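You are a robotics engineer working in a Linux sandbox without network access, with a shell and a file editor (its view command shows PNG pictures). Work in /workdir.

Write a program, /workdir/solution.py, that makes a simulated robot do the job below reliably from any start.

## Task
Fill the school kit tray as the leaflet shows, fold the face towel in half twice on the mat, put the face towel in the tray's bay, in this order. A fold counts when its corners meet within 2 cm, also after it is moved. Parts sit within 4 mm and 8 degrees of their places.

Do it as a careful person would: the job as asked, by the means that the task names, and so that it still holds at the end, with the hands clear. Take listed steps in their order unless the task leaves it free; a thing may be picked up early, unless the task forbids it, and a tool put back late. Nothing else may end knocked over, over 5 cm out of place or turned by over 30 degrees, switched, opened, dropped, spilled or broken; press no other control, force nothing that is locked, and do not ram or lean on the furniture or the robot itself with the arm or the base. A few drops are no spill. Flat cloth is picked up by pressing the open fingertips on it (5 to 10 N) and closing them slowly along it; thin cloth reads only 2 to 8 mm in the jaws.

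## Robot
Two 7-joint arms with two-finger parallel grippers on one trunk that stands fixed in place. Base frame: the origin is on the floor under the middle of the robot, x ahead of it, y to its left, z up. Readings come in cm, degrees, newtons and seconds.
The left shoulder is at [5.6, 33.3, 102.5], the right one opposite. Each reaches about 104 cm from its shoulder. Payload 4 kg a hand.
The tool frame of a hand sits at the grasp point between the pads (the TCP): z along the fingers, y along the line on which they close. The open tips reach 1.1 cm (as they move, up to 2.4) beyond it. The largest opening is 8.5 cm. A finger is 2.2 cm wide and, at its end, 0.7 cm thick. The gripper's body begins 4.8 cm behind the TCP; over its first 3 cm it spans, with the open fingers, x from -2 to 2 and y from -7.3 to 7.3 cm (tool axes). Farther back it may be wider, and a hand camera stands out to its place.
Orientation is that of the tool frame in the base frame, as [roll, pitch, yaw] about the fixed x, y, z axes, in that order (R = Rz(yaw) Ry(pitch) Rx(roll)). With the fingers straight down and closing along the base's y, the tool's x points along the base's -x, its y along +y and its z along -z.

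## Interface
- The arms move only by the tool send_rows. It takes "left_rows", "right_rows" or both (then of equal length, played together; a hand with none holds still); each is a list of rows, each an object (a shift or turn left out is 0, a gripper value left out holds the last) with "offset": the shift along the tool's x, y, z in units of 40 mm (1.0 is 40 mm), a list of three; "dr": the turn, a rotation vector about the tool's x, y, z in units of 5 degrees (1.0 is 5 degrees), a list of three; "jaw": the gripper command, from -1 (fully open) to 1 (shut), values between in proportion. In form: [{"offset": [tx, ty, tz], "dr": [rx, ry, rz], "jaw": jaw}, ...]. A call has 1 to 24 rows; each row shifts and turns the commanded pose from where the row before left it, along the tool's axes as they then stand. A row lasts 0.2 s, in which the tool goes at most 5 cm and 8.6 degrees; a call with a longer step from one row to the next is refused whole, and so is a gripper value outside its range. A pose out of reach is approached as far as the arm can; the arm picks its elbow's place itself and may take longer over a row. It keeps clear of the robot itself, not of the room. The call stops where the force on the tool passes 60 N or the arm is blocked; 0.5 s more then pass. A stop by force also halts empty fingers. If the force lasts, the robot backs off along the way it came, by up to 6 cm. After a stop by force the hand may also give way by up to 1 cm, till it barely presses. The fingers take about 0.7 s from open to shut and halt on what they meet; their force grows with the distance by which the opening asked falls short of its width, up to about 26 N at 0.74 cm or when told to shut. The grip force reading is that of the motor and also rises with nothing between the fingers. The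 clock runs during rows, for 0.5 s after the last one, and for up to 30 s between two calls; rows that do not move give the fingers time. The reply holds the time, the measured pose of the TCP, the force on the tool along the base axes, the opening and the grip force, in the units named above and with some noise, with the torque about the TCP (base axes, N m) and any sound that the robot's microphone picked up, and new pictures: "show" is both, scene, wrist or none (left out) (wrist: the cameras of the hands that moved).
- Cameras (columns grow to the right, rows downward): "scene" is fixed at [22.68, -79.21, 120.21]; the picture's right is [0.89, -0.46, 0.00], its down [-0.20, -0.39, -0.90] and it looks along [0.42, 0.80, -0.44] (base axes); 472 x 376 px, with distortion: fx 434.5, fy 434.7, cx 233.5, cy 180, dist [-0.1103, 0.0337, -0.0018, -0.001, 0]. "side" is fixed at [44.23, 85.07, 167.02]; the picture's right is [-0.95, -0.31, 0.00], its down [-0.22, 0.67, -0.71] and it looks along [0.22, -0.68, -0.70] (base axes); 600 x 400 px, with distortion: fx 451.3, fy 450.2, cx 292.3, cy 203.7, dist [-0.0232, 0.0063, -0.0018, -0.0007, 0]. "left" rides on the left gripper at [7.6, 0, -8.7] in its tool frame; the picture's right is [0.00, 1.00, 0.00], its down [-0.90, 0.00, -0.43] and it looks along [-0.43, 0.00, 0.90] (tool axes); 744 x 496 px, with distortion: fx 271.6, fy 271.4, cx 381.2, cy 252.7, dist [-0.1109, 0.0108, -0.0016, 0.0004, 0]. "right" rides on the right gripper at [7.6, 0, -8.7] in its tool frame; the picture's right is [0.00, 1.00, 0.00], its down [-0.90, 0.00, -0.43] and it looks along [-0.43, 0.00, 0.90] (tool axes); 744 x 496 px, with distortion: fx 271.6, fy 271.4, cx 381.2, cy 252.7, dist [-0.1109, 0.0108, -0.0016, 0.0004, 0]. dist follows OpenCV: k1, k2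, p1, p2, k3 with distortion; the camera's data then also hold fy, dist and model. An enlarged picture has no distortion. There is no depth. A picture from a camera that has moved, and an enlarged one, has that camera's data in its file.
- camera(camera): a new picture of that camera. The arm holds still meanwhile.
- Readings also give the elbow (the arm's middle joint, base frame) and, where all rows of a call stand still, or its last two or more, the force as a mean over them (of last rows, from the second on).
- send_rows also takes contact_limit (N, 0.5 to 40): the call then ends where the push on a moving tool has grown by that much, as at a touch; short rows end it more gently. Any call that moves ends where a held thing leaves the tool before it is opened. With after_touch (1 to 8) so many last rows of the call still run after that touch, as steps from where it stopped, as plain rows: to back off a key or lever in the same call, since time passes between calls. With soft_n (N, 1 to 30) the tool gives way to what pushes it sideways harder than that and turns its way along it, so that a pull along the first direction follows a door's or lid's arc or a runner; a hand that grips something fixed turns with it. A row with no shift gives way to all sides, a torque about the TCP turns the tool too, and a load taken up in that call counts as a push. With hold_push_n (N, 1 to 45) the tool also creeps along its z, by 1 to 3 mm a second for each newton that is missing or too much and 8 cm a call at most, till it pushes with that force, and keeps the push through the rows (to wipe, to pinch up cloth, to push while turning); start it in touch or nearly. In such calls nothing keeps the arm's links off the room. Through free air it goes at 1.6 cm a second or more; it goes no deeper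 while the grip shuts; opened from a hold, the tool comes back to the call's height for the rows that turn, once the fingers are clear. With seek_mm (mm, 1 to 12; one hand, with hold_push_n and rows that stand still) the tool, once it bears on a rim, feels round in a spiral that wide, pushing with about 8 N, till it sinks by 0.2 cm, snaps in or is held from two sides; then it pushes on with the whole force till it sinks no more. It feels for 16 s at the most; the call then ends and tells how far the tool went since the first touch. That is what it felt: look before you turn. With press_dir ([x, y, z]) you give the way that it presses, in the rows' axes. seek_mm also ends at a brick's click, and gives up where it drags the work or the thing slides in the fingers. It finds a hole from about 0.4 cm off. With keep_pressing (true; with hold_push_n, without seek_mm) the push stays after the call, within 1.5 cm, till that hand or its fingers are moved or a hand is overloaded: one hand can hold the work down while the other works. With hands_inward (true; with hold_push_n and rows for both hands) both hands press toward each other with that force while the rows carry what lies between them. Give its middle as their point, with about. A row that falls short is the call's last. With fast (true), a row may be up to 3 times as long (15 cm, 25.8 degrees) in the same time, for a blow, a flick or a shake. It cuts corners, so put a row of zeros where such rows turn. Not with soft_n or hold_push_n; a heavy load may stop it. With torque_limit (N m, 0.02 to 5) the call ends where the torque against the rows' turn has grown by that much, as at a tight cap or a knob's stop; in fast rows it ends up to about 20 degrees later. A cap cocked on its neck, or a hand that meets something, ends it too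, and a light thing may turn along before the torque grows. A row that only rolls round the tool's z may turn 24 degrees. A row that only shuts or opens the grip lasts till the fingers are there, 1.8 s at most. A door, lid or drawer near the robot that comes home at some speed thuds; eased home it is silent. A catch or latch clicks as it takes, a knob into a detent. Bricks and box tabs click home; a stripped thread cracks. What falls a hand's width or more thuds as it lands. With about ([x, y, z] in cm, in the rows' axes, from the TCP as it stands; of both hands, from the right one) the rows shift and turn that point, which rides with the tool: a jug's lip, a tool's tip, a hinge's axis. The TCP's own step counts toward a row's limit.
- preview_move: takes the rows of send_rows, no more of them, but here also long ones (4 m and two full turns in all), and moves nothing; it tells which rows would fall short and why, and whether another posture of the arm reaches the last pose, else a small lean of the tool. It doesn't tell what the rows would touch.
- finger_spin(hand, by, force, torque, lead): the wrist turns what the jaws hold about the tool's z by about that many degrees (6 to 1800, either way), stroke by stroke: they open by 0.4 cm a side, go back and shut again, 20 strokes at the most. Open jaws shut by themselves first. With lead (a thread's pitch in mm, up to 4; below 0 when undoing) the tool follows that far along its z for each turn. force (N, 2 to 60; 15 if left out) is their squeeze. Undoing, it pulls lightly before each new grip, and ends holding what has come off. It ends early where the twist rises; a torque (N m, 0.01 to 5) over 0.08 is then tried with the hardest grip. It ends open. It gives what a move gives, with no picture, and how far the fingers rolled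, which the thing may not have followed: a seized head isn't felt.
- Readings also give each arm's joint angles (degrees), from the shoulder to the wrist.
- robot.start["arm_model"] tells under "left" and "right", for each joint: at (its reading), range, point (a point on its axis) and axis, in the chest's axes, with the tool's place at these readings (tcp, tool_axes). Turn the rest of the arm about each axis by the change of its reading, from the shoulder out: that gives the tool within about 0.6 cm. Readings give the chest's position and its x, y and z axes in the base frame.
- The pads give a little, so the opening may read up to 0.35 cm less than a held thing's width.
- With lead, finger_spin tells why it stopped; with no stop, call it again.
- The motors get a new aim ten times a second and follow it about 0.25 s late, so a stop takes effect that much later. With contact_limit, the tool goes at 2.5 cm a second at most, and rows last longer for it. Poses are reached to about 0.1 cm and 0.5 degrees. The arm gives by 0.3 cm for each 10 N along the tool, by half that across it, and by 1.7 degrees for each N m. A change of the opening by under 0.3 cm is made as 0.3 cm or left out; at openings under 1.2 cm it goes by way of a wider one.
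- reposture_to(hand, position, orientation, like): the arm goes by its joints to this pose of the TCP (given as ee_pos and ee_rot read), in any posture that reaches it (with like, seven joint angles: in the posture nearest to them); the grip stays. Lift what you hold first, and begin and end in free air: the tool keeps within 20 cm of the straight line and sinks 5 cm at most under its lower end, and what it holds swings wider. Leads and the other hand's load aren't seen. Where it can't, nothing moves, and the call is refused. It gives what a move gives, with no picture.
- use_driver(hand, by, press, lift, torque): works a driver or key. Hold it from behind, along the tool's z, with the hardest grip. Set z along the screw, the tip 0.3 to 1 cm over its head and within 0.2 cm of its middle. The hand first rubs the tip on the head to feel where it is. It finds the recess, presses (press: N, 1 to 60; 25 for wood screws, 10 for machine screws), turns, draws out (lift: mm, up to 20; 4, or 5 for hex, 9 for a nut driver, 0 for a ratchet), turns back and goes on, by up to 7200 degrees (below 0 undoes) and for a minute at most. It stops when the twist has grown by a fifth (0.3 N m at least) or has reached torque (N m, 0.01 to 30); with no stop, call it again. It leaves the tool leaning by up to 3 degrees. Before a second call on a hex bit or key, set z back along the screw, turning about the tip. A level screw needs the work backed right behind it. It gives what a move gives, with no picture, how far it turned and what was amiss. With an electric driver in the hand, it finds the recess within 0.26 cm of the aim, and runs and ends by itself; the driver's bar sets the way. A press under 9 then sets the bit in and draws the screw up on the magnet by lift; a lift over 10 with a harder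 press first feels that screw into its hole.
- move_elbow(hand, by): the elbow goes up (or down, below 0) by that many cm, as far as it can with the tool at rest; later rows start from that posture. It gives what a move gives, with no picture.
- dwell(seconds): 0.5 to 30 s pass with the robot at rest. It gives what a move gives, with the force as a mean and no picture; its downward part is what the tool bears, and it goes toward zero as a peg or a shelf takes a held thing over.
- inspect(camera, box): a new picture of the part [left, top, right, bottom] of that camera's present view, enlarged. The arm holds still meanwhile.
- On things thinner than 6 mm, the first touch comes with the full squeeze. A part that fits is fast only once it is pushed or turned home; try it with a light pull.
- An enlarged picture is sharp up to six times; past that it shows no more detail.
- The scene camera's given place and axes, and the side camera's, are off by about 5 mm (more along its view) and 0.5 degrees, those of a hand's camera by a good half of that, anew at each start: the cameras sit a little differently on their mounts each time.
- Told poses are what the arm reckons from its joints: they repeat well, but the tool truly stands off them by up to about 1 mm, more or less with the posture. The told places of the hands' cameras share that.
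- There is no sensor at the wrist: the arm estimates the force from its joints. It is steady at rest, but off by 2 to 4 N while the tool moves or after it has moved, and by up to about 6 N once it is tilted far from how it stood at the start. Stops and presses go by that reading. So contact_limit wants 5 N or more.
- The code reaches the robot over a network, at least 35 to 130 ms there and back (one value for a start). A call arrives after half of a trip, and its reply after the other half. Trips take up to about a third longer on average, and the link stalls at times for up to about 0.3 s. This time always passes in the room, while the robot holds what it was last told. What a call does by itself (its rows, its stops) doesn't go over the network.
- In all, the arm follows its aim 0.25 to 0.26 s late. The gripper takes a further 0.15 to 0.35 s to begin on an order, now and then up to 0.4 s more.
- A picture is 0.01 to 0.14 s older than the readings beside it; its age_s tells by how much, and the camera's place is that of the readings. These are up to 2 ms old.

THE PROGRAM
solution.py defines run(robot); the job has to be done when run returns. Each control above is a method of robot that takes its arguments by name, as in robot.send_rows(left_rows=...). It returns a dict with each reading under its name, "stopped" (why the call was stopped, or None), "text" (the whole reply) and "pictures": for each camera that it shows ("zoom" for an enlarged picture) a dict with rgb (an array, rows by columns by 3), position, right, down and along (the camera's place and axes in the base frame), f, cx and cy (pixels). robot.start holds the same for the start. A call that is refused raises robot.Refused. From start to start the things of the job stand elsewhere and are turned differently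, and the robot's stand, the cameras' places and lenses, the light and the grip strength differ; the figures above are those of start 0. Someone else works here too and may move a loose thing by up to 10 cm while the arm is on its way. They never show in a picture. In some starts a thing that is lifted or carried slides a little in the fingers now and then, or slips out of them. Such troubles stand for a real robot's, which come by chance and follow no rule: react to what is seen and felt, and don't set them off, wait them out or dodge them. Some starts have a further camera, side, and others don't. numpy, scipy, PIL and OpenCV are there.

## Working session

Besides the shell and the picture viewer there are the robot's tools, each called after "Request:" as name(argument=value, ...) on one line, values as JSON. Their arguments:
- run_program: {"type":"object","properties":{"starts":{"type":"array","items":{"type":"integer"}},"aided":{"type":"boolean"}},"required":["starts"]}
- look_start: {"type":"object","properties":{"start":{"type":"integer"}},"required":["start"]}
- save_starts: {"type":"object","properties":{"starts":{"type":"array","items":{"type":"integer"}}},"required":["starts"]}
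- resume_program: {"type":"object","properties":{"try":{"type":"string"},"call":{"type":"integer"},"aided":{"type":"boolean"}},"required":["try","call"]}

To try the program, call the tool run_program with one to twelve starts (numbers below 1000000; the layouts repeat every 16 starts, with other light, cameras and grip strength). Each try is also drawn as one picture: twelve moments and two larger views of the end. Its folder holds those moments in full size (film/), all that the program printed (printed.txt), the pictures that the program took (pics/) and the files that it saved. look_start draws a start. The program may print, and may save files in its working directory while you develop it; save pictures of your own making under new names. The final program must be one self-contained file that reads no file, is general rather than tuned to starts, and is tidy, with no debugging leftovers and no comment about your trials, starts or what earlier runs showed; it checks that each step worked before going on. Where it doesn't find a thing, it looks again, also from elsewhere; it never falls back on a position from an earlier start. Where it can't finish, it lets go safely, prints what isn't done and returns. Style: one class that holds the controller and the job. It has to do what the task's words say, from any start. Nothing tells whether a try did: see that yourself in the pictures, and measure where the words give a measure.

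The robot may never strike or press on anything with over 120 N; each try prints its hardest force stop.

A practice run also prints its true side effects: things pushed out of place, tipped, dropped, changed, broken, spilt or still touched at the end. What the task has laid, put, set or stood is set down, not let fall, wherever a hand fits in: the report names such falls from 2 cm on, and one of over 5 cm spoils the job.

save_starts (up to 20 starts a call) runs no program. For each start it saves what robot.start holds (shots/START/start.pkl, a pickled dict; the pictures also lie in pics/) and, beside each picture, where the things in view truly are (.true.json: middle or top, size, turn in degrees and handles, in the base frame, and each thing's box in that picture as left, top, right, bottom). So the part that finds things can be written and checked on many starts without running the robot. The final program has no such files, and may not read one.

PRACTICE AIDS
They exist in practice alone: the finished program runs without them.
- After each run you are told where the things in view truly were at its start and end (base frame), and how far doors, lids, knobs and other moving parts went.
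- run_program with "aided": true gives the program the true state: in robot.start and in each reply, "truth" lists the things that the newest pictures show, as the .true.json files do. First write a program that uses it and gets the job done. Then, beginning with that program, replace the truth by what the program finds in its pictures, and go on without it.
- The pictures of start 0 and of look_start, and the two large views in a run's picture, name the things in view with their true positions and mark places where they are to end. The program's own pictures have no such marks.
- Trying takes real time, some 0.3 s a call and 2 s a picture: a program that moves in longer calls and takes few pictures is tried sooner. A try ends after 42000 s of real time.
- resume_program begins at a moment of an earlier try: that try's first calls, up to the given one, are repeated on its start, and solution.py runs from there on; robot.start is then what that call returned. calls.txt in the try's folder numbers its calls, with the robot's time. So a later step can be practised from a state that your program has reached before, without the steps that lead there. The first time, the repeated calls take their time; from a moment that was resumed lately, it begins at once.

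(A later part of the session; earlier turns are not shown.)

View /workdir/v/m.png

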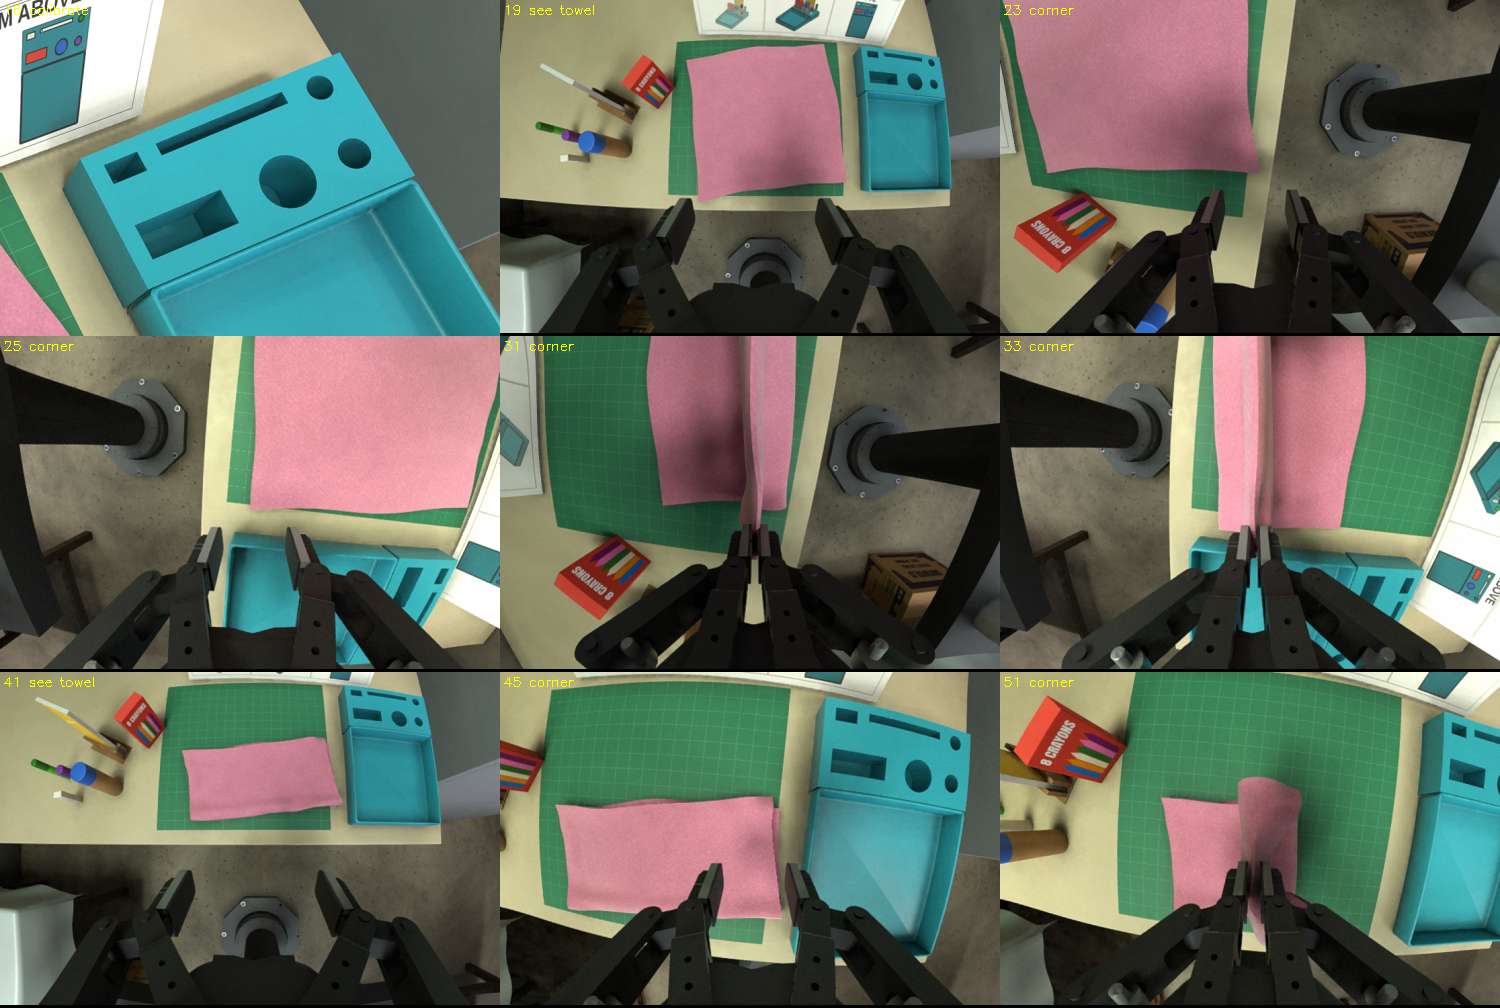

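```bash
cd /workdir; ls; ls src; wc -l src/*; cat mk.sh; cat src/a_head.py src/a_see.py
```

```text
__pycache__
base.py
core.py
dump.py
e1.py
ed.py
geo.py
hand.py
lay.py
mk.sh
mont.py
mounts.pkl
pics
pv.py
q.sh
runs
shots
shots.py
solution.py
src
start0
t.py
t1.py
t10.py
t11.py
t12.py
t2.py
t3.py
t4.py
t5.py
t6.py
t7.py
t8.py
t9.py
tc.py
te.py
tedge.py
tplan.py
tstat.py
tv.py
tw.py
tw2.py
v
_q.py
a_head.py
a_see.py
aid1.py
b_move.py
c_see.py
d_plan.py
dev.py
dev2.py
e_parts.py
f_towel.py
x1.py
x2.py
x3.py
x4.py
x5.py
x6.py
x7.py
x8.py
x9.py
     1 src/_q.py
   280 src/a_head.py
   271 src/a_see.py
    68 src/aid1.py
   175 src/b_move.py
   254 src/c_see.py
   135 src/d_plan.py
    47 src/dev.py
    61 src/dev2.py
   225 src/e_parts.py
   230 src/f_towel.py
    24 src/x1.py
    31 src/x2.py
     9 src/x3.py
    15 src/x4.py
    61 src/x5.py
    50 src/x6.py
    60 src/x7.py
    58 src/x8.py
    74 src/x9.py
  2129 total
#!/bin/bash
cd /workdir/src; cat a_head.py a_see.py b_move.py c_see.py d_plan.py e_parts.py $( [ -f f_towel.py ] && echo f_towel.py ) dev.py dev2.py "$@" > ../solution.py; python -m py_compile ../solution.py && wc -l ../solution.py
"""Fills the school kit tray, folds the face towel twice and lays it in the tray's bay.

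Lengths are in cm and angles in degrees, in the robot's base frame. The frame of the tray, and of
a part that sits in it, has x from the bay toward the sockets, y to the left and z up.
"""
import contextlib
import functools
import itertools
from collections import namedtuple

import cv2
import numpy as np
from scipy import ndimage, spatial
from scipy.spatial.transform import Rotation

X, Y, UP = np.eye(3)
HANDS = ('left', 'right')
SIDE = {'left': 1, 'right': -1}
OTHER = {'left': 'right', 'right': 'left'}
SHOULDER = {'left': np.array([6, 33, 102.5]), 'right': np.array([6, -33, 102.5])}
UPPER_ARM, FOREARM, WRIST = 42.1, 31.4, 30.95
LEAST_BEND = 6.  # the wrist flips where it straightens
TABLE = 73.0
CLEAR = TABLE + 17.5

TRAY_HEIGHT, FLOOR = 3.5, .4
BAY = np.array([-5., 0, 0])
MAT = np.array([1, 31.5, 0])
LEAFLET = np.array([(u, v, z) for u, z in ((17.5, 0), (24, 0), (32, 25.5), (38, 25.5)) for v in (1, 61)])
TOWEL, TOWEL_THICKNESS = 30.2, .6
FRONT_EDGE = -19.
PULL = 11.  # how far the tray is drawn toward the robot while it is filled
SECOND_GRIP = 7.
OVERHANG = 6.3  # how far the folded towel's corner is slid over the table's edge

# The hand's ways with the folded towel, as (x, z, tilt, opening): from the table's edge, and from the middle of the bay.
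CLAMPING = ((-9, 5, 55, 8.5), (-9, -3.5, 55, 8.5), (-1.7, -3.5, 55, 8.5), (-1.3, .3, 45, 8.5), (-1, .5, 35, 1.8))
LIFTING = ((0, 6, 30, 1.3), (4, 16, 25, 1.3), (5, 21, 25, 1.3))
LAYING = ((6, 21, 25, 1.3), (10.5, 17, 28, 1.3), (10.5, 15.5, 28, 1.3), (5, 11.5, 30, 1.3), (-1.2, 5.5, 33, 1.3), (-4.2, 1.8, 33, 1.3))
LEAVING = ((-4.2, 1.8, 33, 3.5), (-7, 6, 33, 3.5), (-7.5, 11, 30, 3.5))

# The share of red in each colour, and its share of blue as the imaginary part.
COLOURS = {'beige': [.375 + .27j], 'mat': [.24 + .31j, .3 + .29j], 'pink': [.43 + .3j], 'teal': [.14 + .435j, .25 + .385j],
           'white': [.338 + .315j], 'brown': [.46 + .2j], 'yellow': [.54 + .05j, .49 + .12j], 'red': [.6 + .17j, .69 + .12j],
           'green': [.24 + .2j, .3 + .17j], 'blue': [.18 + .52j, .24 + .46j], 'purple': [.37 + .41j]}
GROUND = ('beige', 'mat', 'pink', 'teal')
UNSEEN = .35

# cap: the length of the upper end that has the colour; socket and hole: the place and size of its opening in the tray.
Part = namedtuple('Part', 'name size round colour cap socket hole')
NOTEBOOK = Part('notebook', (.7, 9.4, 14.6), False, 'yellow', 10.5, (13.5, 0), (.91, 9.7))
ERASER = Part('eraser', (1.25, 2.2, 5.6), False, 'white', 5.6, (13.21, 7.51), (1.47, 2.48))
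HIGHLIGHTER = Part('highlighter', (1.6, 1.6, 9.), True, 'green', 9., (13.21, -7.41), (1.8,))
CRAYONS = Part('crayon box', (2.3, 6.1, 9.5), False, 'red', 9.5, (8., 5.61), (2.58, 6.39))
TUBE = Part('pencil tube', (3.6, 3.6, 10.), True, 'blue', 2.8, (8., -2.), (3.82,))
GLUE = Part('glue stick', (2., 2., 8.5), True, 'purple', 2.6, (8., -7.11), (2.21,))
SPIRAL = .4  # the share of the notebook's width that is its binding
LEAFLET_ORDER = (NOTEBOOK, ERASER, HIGHLIGHTER, CRAYONS, TUBE, GLUE)


class Pose(namedtuple('Pose', 'p R')):
    """A place and a rotation matrix; a @ b chains two poses."""

    def __matmul__(self, other):
        return Pose(self.p + self.R @ other.p, self.R @ other.R)

    def inverse(self):
        return Pose(-self.p @ self.R, self.R.T)

    def shifted(self, by):
        return Pose(self.p + by, self.R)

    def apply(self, points):
        return np.asarray(points, float) @ self.R.T + self.p

    def local(self, points):
        return (np.asarray(points, float) - self.p) @ self.R


# tool: the TCP in the part's frame; skew: by how much the jaws meet the part askew before they shut.
Grip = namedtuple('Grip', 'tool width lean skew cost')
# One hand's share of a part's way: it takes the part at `source` and brings it to `target`.
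Leg = namedtuple('Leg', 'hand grip source target')


def ending(legs, target):
    return legs[:-1] + [legs[-1]._replace(target=target)]


def turn(axis, degrees):
    return Rotation.from_rotvec(np.radians(degrees) * np.asarray(axis, float)).as_matrix()


def rz(degrees):
    return turn(UP, degrees)


def place(x=0., y=0., z=0., yaw=0.):
    return Pose(np.array([x, y, z], float), rz(yaw))


def norm(v):
    return np.linalg.norm(v, axis=-1)


def unit(v):
    return v / np.maximum(norm(v), 1e-9)[..., None]


def flat(v):
    return unit(np.asarray(v, float) * [1, 1, 0])


def at(p, z):
    return np.array([p[0], p[1], z], float)


def heading(v):
    return np.degrees(np.arctan2(v[..., 1], v[..., 0]))


def wrap(angle, period=360.):
    return (angle + period / 2) % period - period / 2


def above(value, limit, scale):
    """A cost that grows with the square of the excess over a limit."""
    return (np.maximum(value - limit, 0) / scale) ** 2


def cheapest(options):
    return min(options, key=lambda option: option[0], default=(np.inf, None))


def tool(azimuth, lean=0.):
    """Fingers down and leaning toward the azimuth, the camera on that side, the jaws closing across."""
    return rz(azimuth) @ turn(Y, -lean) @ np.diag([1., -1, -1])


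def jaw(width):
    return float(np.clip(1 - width / 4.25, -1, 1))


def tip(width):
    """How far the fingertips stand beyond the TCP at an opening."""
    return 2.4 - 5.715 * (1 - np.sqrt(1 - ((width / 2 - .52) / 5.715) ** 2))


def hand_boxes(width):
    """The hand at an opening, as boxes in the tool frame: (middles, half sizes)."""
    h, t = width / 2, tip(width)
    knuckle, elbow = h + 3.3, 6.2 + .13 * width
    finger = [(-1.1, 1.1, h, h + .7, t - 3.75, t), (-1.1, 1.1, h, h + 1.35, t - 4.2, t - .65),
              (-1.95, 1.95, h + .2, h + 1.4, t - 7, t - 3.5), (-1.35, 1.35, h, knuckle, t - 5.7, t - 4.2),
              (-1.35, 1.35, h, max(knuckle, (knuckle + elbow) / 2), t - 7.4, t - 5.7), (-1.35, 1.35, 0, elbow, -9, t - 7.4)]
    body = [(-2, 2, -4.2, 4.2, -10, -4.7), (-3.8, 3.8, -3.8, 3.8, -14, -10), (-5.5, -3.2, -1.5, 1.5, -11.9, -8.2),
            (6.4, 9.6, -1.5, 1.5, -11.4, -8.2), (3, 7, -.8, .8, -12.5, -10), (3, 7.7, -4.6, 4.6, -16.7, -13.5),
            (-4.6, 4.6, -4.6, 4.6, -36, -14)]
    boxes = np.array(finger + [(a, b, -d, -c, e, f) for a, b, c, d, e, f in finger] + body).reshape(-1, 3, 2)
    return boxes.mean(2), np.diff(boxes)[..., 0] / 2


def box_points(low, high, spacing):
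    """Points spread over the faces of a box."""
    axes = [np.linspace(a, b, int(np.ceil((b - a) / spacing)) + 1) for a, b in zip(low, high)]
    points = np.stack(np.meshgrid(*axes), -1).reshape(-1, 3)
    return points[((points == low) | (points == high)).any(1)]


@functools.lru_cache(None)
def hand_points(width, spacing):
    return np.vstack([box_points(m - s, m + s, spacing) for m, s in zip(*hand_boxes(width))])


def part_points(part, spacing=1.2):
    a, b, height = part.size
    points = box_points((-a / 2, -b / 2, 0), (a / 2, b / 2, height), spacing)
    if part.round:
        points[:, :2] *= np.minimum(1, a / 2 / np.maximum(norm(points[:, :2]), 1e-6))[:, None]
    return points


def hand_gap(hand_pose, width, points):
    """The least distance between the hand and some points; below zero where they meet."""
    local = hand_pose.local(points)
    local = local[(np.abs(local[:, :2]) < 13).all(1) & (local[:, 2] < 6)]
    if not len(local):
        return 3.
    middles, halves = hand_boxes(width)
    return min(3., (np.abs(local[:, None] - middles) - halves).max(2).min())


def wrist_offset(hand, pose):
    return pose.p - WRIST * pose.R[:, 2] - SHOULDER[hand]


def roll(hand, pose):
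    """Roughly the last joint's angle: zero with the camera on the side away from the shoulder."""
    return -heading(flat(wrist_offset(hand, pose)) @ pose.R)


def joints(hand, pose):
    """Shoulder, elbow (as high as it goes), wrist and TCP."""
    offset = wrist_offset(hand, pose)
    span, along = norm(offset), unit(offset)
    ahead = np.clip((UPPER_ARM ** 2 + span ** 2 - FOREARM ** 2) / (2 * span), 0, UPPER_ARM)
    elbow = ahead * along + np.sqrt(UPPER_ARM ** 2 - ahead ** 2) * unit(UP - along[2] * along)
    return np.array([0 * UP, elbow, offset, pose.p - SHOULDER[hand]]) + SHOULDER[hand]


def wrist_angles(hand, pose):
    """How far the wrist bends toward the shoulder, how far it bends in all, and how far the tool is twisted."""
    shoulder, elbow, wrist, _ = joints(hand, pose)
    forearm, fingers = unit(wrist - elbow), pose.R[:, 2]
    inward = np.cross(flat(np.cross(UP, wrist - shoulder)), forearm)
    twist = wrap(heading(np.cross(forearm, fingers) @ pose.R) + 90)
    return np.degrees(np.arctan2(fingers @ inward, fingers @ forearm)), np.degrees(np.arccos(fingers @ forearm)), twist


def strain(hand, pose):
    """How near a pose, and the 4 cm over it, come to the arm's limits; infinite beyond them."""
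    offset = wrist_offset(hand, pose)
    span = norm(offset)
    if not 28 < span < 72.4 or norm(offset + 4 * UP) > 72.9:
        return np.inf
    inward, bend, twist = wrist_angles(hand, pose)
    twist = max(abs(twist), abs(roll(hand, pose)))
    if inward < LEAST_BEND or bend > 110 or twist > 150:
        return np.inf
    return above(span, 66, 3) + above(-span, -36, 3) + above(-inward, -16, 4) + above(bend, 90, 10) + above(twist, 80, 35)


def polyline(corners, step):
    """Points at even steps along a broken line, from the first step to its end."""
    corners = np.array(corners, float)
    run = np.r_[0, np.cumsum(norm(np.diff(corners[:, :3], axis=0)))]
    marks = np.linspace(0, run[-1], int(run[-1] / step) + 2)[1:]
    return np.stack([np.interp(marks, run, column) for column in corners.T], 1)


def way(frame, *points):
    """Points given in a level frame, as (x, y, z, yaw) in the base frame."""
    return [(*frame.apply(point), heading(frame.R[:, 0])) for point in points]


def between(corners, sides):
    """The frame in the middle of an edge: its y runs from the corner on side -1 to that on side 1."""
    along = sum(sides[hand] * corners[hand] for hand in HANDS)
    return place(*sum(corners.values()) / 2, heading(along) - 90)


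def fingertips(point, R, width):
    """The pose of a hand whose rounded fingertips rest on a point."""
    return Pose(point + .5 * UP - (tip(width) - .5) * R[:, 2] + .6 * np.clip(4 * R[2, 0], -1, 1) * R[:, 0], R)


def tilted(frame, x, z, tilt, width, axes):
    """The pose of a hand that tilts toward a frame's x, one finger under the other and its tip at x and z."""
    R = frame.R @ turn(Y, -tilt)
    return Pose(frame.apply([x, 0, z]) + R @ (width / 2 * X - tip(width) * axes[:, 2]), R @ axes)


def angle_between(a, b):
    return np.degrees(Rotation.from_matrix(a.R.T @ b.R).magnitude())


class Failed(Exception):
    """A step did not work."""


class Slipped(Failed):
    """A thing has slipped out of the fingers."""


class Moved(Failed):
    """A part is not where it was seen."""

    def __init__(self, part):
        super().__init__('the %s is not where it was' % part.name)
        self.part = part


class Shape:
    """Upright prisms: edges to look for in pictures, and solids that hide what lies behind them."""

    def __init__(self, prisms, holes=()):
        self.solids, edges = [], []
        for outline, low, high in prisms:
            foot, top = outline + low * UP, outline + high * UP
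            sides = unit(np.cross(np.roll(outline, -1, 0) - outline, UP))
            self.solids.append((np.vstack([sides, UP, -UP]), np.r_[(sides * outline).sum(1), high, -low]))
            for i, side in enumerate(sides):
                edges += [(top[i - 1], top[i], sides[i - 1], UP, False), (foot[i - 1], foot[i], sides[i - 1], -UP, False),
                          (foot[i], top[i], sides[i - 1], side, len(sides) > 8)]
        edges += [(rim[i - 1], rim[i], UP, UP, False) for rim in holes for i in range(len(rim))]
        start, end, one, other, smooth = map(np.array, zip(*edges))
        counts = np.clip(norm(end - start) / .15, 1, 28).astype(int)
        self.along, self.one, self.other, self.smooth = (np.repeat(a, counts, 0) for a in (unit(end - start), one, other, smooth))
        self.points = np.vstack([a + np.outer((np.arange(n) + 1) / (n + 1), b - a) for a, b, n in zip(start, end, counts)])

    def hides(self, pose, eye, points, margin):
        """Which of the points this shape, grown by a margin, hides from an eye."""
        eye, rays = pose.local(eye), (points - eye) @ pose.R
        hidden = np.zeros(len(points), bool)
        for normals, levels in self.solids:
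            closing = rays @ normals.T
            reach = (levels + margin - normals @ eye) / np.where(closing == 0, 1e-12, closing)
            hidden |= np.where(closing < 0, reach, 0).max(1) < np.where(closing < 0, 1, reach).min(1)
        return hidden

    def edges(self, pose, view, others):
        """The edge points that a view shows, as indices; others are (shape, pose, margin) that may hide them."""
        eye = pose.local(view.pose.p) - self.points
        one, other = (eye * self.one).sum(1) > 0, (eye * self.other).sum(1) > 0
        shown = np.flatnonzero(np.where(self.smooth, one != other, one | other) & view.shows(pose.apply(self.points)))
        for shape, where, margin in [(self, pose, -.02)] + view.hands + others:
            shown = shown[~shape.hides(where, view.pose.p, pose.apply(self.points[shown]), margin)]
        return shown


def oblong(a, b, x=0., y=0.):
    return np.array([[-1, -1, 0], [1, -1, 0], [1, 1, 0], [-1, 1, 0]]) * [a / 2, b / 2, 0] + [x, y, 0]


def circle(diameter, x=0., y=0.):
    return np.array([rz(angle)[:, 0] for angle in range(0, 360, 9)]) * diameter / 2 + [x, y, 0]


def section(part, size, x=0., y=0.):
    return circle(size[0], x, y) if part.round else oblong(*size[:2], x, y)


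@functools.lru_cache(None)
def part_shape(part):
    outline = oblong(part.size[0], part.size[1] - SPIRAL, 0, -SPIRAL / 2) if part is NOTEBOOK else section(part, part.size)
    return Shape([(outline, 0, part.size[2])])


@functools.lru_cache(None)
def hand_shape(width):
    return Shape([(oblong(*2 * half[:2], *middle[:2]), middle[2] - half[2], middle[2] + half[2])
                  for middle, half in zip(*hand_boxes(width)) if middle[2] > -10 and middle[0] < 1 or middle[2] < -12])


BLOCK = Shape([(oblong(10, 20, 10), 0, TRAY_HEIGHT)],
              [section(part, part.hole, *part.socket) + TRAY_HEIGHT * UP for part in LEAFLET_ORDER])
BLOCK_TOP = place(10, 0, TRAY_HEIGHT)
WALLS = Shape([(outline, 0, TRAY_HEIGHT) for outline in (oblong(.4, 20, -14.8), oblong(20, .4, -5, 9.8), oblong(20, .4, -5, -9.8))])
STAND = Shape([(oblong(4.4, 10.6), -.3, .5), (oblong(2.4, 10.6), .5, 3)])
PAD = np.array([(1.21, -2.63, 0), (1.21, .34, 0), (1.1, .77, 0), (.78, 1.08, 0), (.35, 1.2, 0)])
OPEN_FINGERS = Shape([(np.vstack([PAD, PAD[::-1] * [-1, 1, 1]]), *ends) for ends in ((4.33, 4.86), (-4.86, -4.33))])
FINGERS_FRAME = Pose(np.zeros(3), turn(X, 90))


def stances(part, slopes=(0,)):
    """The ways in which a part rests on a level: standing, or lying with one end raised by a slope."""
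    lying = [turn(Y, 90 - slope) @ rz(spin) for slope in slopes for spin in (0, 90)[:1 + (part in (ERASER, CRAYONS))]]
    return [Pose(-(part_points(part, .4) @ R[2]).min() * UP, R) for R in [np.eye(3)] * (0 in slopes) + lying]


def middle(part, pose):
    return pose.apply(part.size[2] / 2 * UP)


def reversed_ends(part, pose):
    """A lying part's pose with its ends changed over."""
    return pose @ Pose(part.size[2] * UP, turn(Y if part is NOTEBOOK else X, 180))


def coloured_points(part, R):
    """Points that show a part's colour. White shows only on the face that is uppermost under the rotation R."""
    half = np.array([*part.size[:2], part.cap]) / 2
    grid = np.array(list(itertools.product((-1, 0, 1), (-1, -.35, .35, 1), np.linspace(-1, 1, 5))))
    if part.round:
        grid[:, :2] /= np.maximum(norm(grid[:, :2]), 1)[:, None]
    points = grid * (.82 * half - .05)
    if part.colour == 'white':
        axis = np.abs(R[2]).argmax()
        points[:, axis] = half[axis] * np.sign(R[2, axis])
    return points + (part.size[2] - half[2]) * UP


def camera_pose(picture):
    axes = np.array([picture['right'], picture['down'], picture['along']]).T
    return Pose(np.array(picture['position'], float), Rotation.from_matrix(axes).as_matrix())


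class View:
    """A picture, with the pose of its camera (x to the right, y down, z along the view) and of the hands."""

    def __init__(self, picture, pose, hands):
        self.rgb, self.pose, self.hands = picture['rgb'], pose, hands
        self.size = np.array(self.rgb.shape[1::-1])
        self.focal = np.array([picture['f'], picture.get('fy', picture['f'])])
        self.centre = np.array([picture['cx'], picture['cy']])
        self.dist = np.array(picture.get('dist', np.zeros(5)), float)

    def project(self, points):
        local = self.pose.local(points)
        x, y = (local[..., i] / np.maximum(local[..., 2], .01) for i in range(2))
        k1, k2, p1, p2, _ = self.dist
        r2 = x * x + y * y
        gain = 1 + k1 * r2 + k2 * r2 * r2 + 2 * (p1 * y + p2 * x)
        return np.stack([x * gain + p2 * r2, y * gain + p1 * r2], -1) * self.focal + self.centre

    def rays(self, pixels):
        plain = cv2.undistortPoints(((pixels - self.centre) / self.focal)[:, None], np.eye(3), self.dist)[:, 0]
        return np.c_[plain, np.ones(len(plain))] @ self.pose.R.T

    def on_level(self, pixels, z):
        rays = self.rays(pixels)
        return self.pose.p + rays * ((z - self.pose.p[2]) / np.minimum(rays[:, 2], -.01))[:, None]

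    def shows(self, points):
        pixels = self.project(points)
        return ((pixels > 4) & (pixels < self.size - 5)).all(-1)

    @staticmethod
    def read(image, pixels):
        return cv2.remap(image, pixels.astype(np.float32), None, cv2.INTER_LINEAR, borderValue=UNSEEN)

    def colours(self):
        """A mask for each colour, with the table top as the white balance."""
        image = cv2.GaussianBlur(self.rgb.astype(np.float32), (0, 0), .8) + 1
        light = image @ np.ones(3, np.float32)
        share = (image[..., 0] + 1j * image[..., 2]) / light
        beige = COLOURS['beige'][0]
        table = share[(np.abs(share - beige) < .025) & (light > 400)]
        if len(table) > 3000:
            share += beige - complex(np.median(table.real), np.median(table.imag))
        gaps = {name: np.min([np.abs(share - known) for known in some], 0) for name, some in COLOURS.items()}
        least = np.min(list(gaps.values()), 0)
        return {name: (gap == least) & (light > {'white': 400, 'beige': 200}.get(name, 75)) for name, gap in gaps.items()}

    def match(self, colour, covered=()):
        """One where the picture has a colour, zero on the bare ground, and between where other things are."""
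        ground = np.any([self.colours[name] for name in GROUND], 0)
        match = np.where(self.colours[colour], 1, np.where(ground, 0, UNSEEN)).astype(np.float32)
        for points in covered:
            cv2.fillConvexPoly(match, cv2.convexHull(np.clip(self.project(points), -2000, 3000).astype(np.int32)), UNSEEN)
        return match

    def covers(self, match, bodies):
        """How well each body, given by its points, fills a patch of its colour and leaves none round it."""
        pixels, around = self.project(bodies), circle(2)[::3, :2]
        margin = (.5 + .05 * norm(np.ptp(bodies[0], axis=0))) * self.focal[0] / norm(bodies[:, :1] - self.pose.p)[..., None]
        ring = np.take_along_axis(pixels, (pixels @ around.T).argmax(1)[..., None], 1) + margin * around
        return self.read(match, pixels).mean(1) - .5 * (self.read(match, ring) > .7).mean(1)

    def slopes(self):
        """The gradients of the colours along the columns and the rows, in units of the picture's grain."""
        image = cv2.GaussianBlur(np.log(self.rgb.astype(np.float32) + 25), (0, 0), 1.)
        slopes = [cv2.Sobel(image, -1, *order) for order in ((1, 0), (0, 1))]
        return [slope / (np.median(norm(slopes[0])) + .01) for slope in slopes]

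    def ridges(self, pixels, normals, reach):
        """Along each normal: how sure each pixel is to be the crest of an edge across it, and that crest's exact place."""
        steps = np.arange(-reach - 1, reach + 2)
        line = pixels[:, None] + steps[:, None] * normals[:, None]
        (gx, gy), (nx, ny) = (self.read(slope, line) for slope in self.slopes), normals.T[..., None, None]
        across, askew = norm(gx * nx + gy * ny), norm(gy * nx - gx * ny)[:, 1:-1]
        before, here, after = across[:, :-2], across[:, 1:-1], across[:, 2:]
        strength = np.maximum(here - 2 * askew - 1, 0) * (here > before) * (here >= after)
        return strength / (strength + 3), steps[1:-1] + (after - before) / np.maximum(4 * here - 2 * before - 2 * after, 1e-6)


def best_shift(crests, slopes, centre, scope):
    """Searches for the step that puts most edge points on crests; slopes tell their pixels per step."""
    random, reach = np.random.default_rng(0), crests.shape[1] // 2
    steps = np.vstack([np.zeros(6), random.normal(size=(3000, 6)) * scope])
    for blur in np.geomspace(max(reach / 14, 1), 1, 6):
        soft = ndimage.grey_dilation(crests, structure=-(np.arange(-int(2 * blur), int(2 * blur) + 1)[None] / blur) ** 2 / 5)
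        offsets = np.clip(np.rint(steps @ slopes.T).astype(int) + reach, 0, 2 * reach)
        scores = soft[np.arange(len(soft)), offsets].mean(1) - .004 * ((steps + centre) ** 2).sum(1)
        best = steps[np.argsort(-scores)[:80]]
        jitter = np.linalg.inv(slopes.T @ slopes / len(slopes) / (blur / 2) ** 2 + 6 * np.eye(6) / scope ** 2)
        steps = np.vstack([best, best.repeat(14, 0) + random.multivariate_normal(np.zeros(6), jitter, 80 * 14)])
    return best[0]


def fit(shape, pose, frame, spread, views, others):
    """Moves a shape till its edges lie on those in the views.

    It shifts along and turns about the axes of `frame`, by about `spread`. Returns the pose, and the share
    of the edge points that the pictures bear out.
    """
    def moved(step):
        change = step * spread
        return frame @ Pose(change[:3], Rotation.from_rotvec(change[3:], degrees=True).as_matrix()) @ frame.inverse() @ pose

    step = np.zeros(6)
    for scope in (1., .3, 0, 0):
        now, nudged, lines, slopes = moved(step), [moved(step + .01 * axis) for axis in np.eye(6)], [], []
        for view in views:
            shown = shape.edges(now, view, others)
            points = shape.points[shown]
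            pixels = view.project(now.apply(points))
            normals = unit(view.project(now.apply(points + .01 * shape.along[shown])) - pixels) @ [[0, 1], [-1, 0]]
            slopes.append(np.stack([((view.project(near.apply(points)) - pixels) * normals).sum(1) / .01 for near in nudged], 1))
            lines += [(view, pixels, normals)] if len(shown) else []
        slopes = np.vstack(slopes)
        if len(slopes) < 20:
            return pose, 0.
        reach = int(np.clip(2.5 * scope * np.percentile(norm(slopes), 90), 6, 200))
        crests, offsets = map(np.vstack, zip(*(view.ridges(pixels, normals, reach) for view, pixels, normals in lines)))
        change = best_shift(crests, slopes, step, scope) if scope else np.zeros(6)
        for window in (2.5, 2, 1.5, 1.5):
            weights = crests / (1 + ((offsets - (slopes @ change)[:, None]) / window) ** 2) ** 2
            nearest = np.arange(len(weights)), weights.argmax(1)
            weighted = slopes.T * weights[nearest] / 16
            change = np.linalg.solve(weighted @ slopes + np.eye(6), weighted @ offsets[nearest] - step)
        step += change
    return moved(step), (weights[nearest] > .2).mean()


def spot(points, stance, views, matches, allowed):
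    """The likeliest places of a coloured thing, as (match, pose): its stance, turned about the vertical and shifted."""
    random, points = np.random.default_rng(0), stance.apply(points)

    def placed(states, points):
        across = (points[..., 0] + 1j * points[..., 1]) * np.exp(1j * states[:, 2:]) + states[:, :1] + 1j * states[:, 1:2]
        return np.stack(np.broadcast_arrays(across.real, across.imag, points[..., 2]), -1)

    def scores(states):
        return np.mean([view.covers(match, placed(states, points)) for view, match in zip(views, matches)], 0)

    seeds = [np.zeros((0, 3))]
    for view, match in zip(views, matches):
        blobs = ndimage.label(match == 1)[0]
        if blobs.any():
            odds = np.bincount(blobs.ravel())[blobs[blobs > 0]] ** -.5
            pixels = random.choice(np.argwhere(blobs)[:, ::-1], 6000, p=odds / odds.sum())
            anchors, states = random.choice(points, 6000), np.c_[np.zeros((6000, 2)), random.uniform(-np.pi, np.pi, 6000)]
            states[:, :2] = (view.on_level(pixels, anchors[:, 2]) - placed(states, anchors[:, None])[:, 0])[:, :2]
            seeds.append(states[allowed(np.c_[states[:, :2], np.full(6000, TABLE)])][:2000])
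    states, found = np.vstack(seeds), []
    if not len(states):
        return found
    states = states[np.argsort(-scores(states))[:100]]
    for jitter in (1, .7, .5, .3, .2, .1):
        tries = states[:, None] + np.vstack([np.zeros(3), random.normal(size=(15, 3))]) * [jitter, jitter, 2 * jitter / norm(points[:, :2]).max()]
        marks = scores(tries.reshape(-1, 3)).reshape(-1, 16)
        states, marks = tries[np.arange(len(tries)), marks.argmax(1)], marks.max(1)
    middles = placed(states, points).mean(1)
    while len(found) < 4 and marks.max() > .4:
        x, y, yaw = states[marks.argmax()]
        found.append((marks.max(), place(x, y, 0, np.degrees(yaw)) @ stance))
        marks[(norm(middles - middles[marks.argmax()]) < 1.5) & (np.abs(np.cos(states[:, 2] - yaw)) > .9)] = 0
    return found
```

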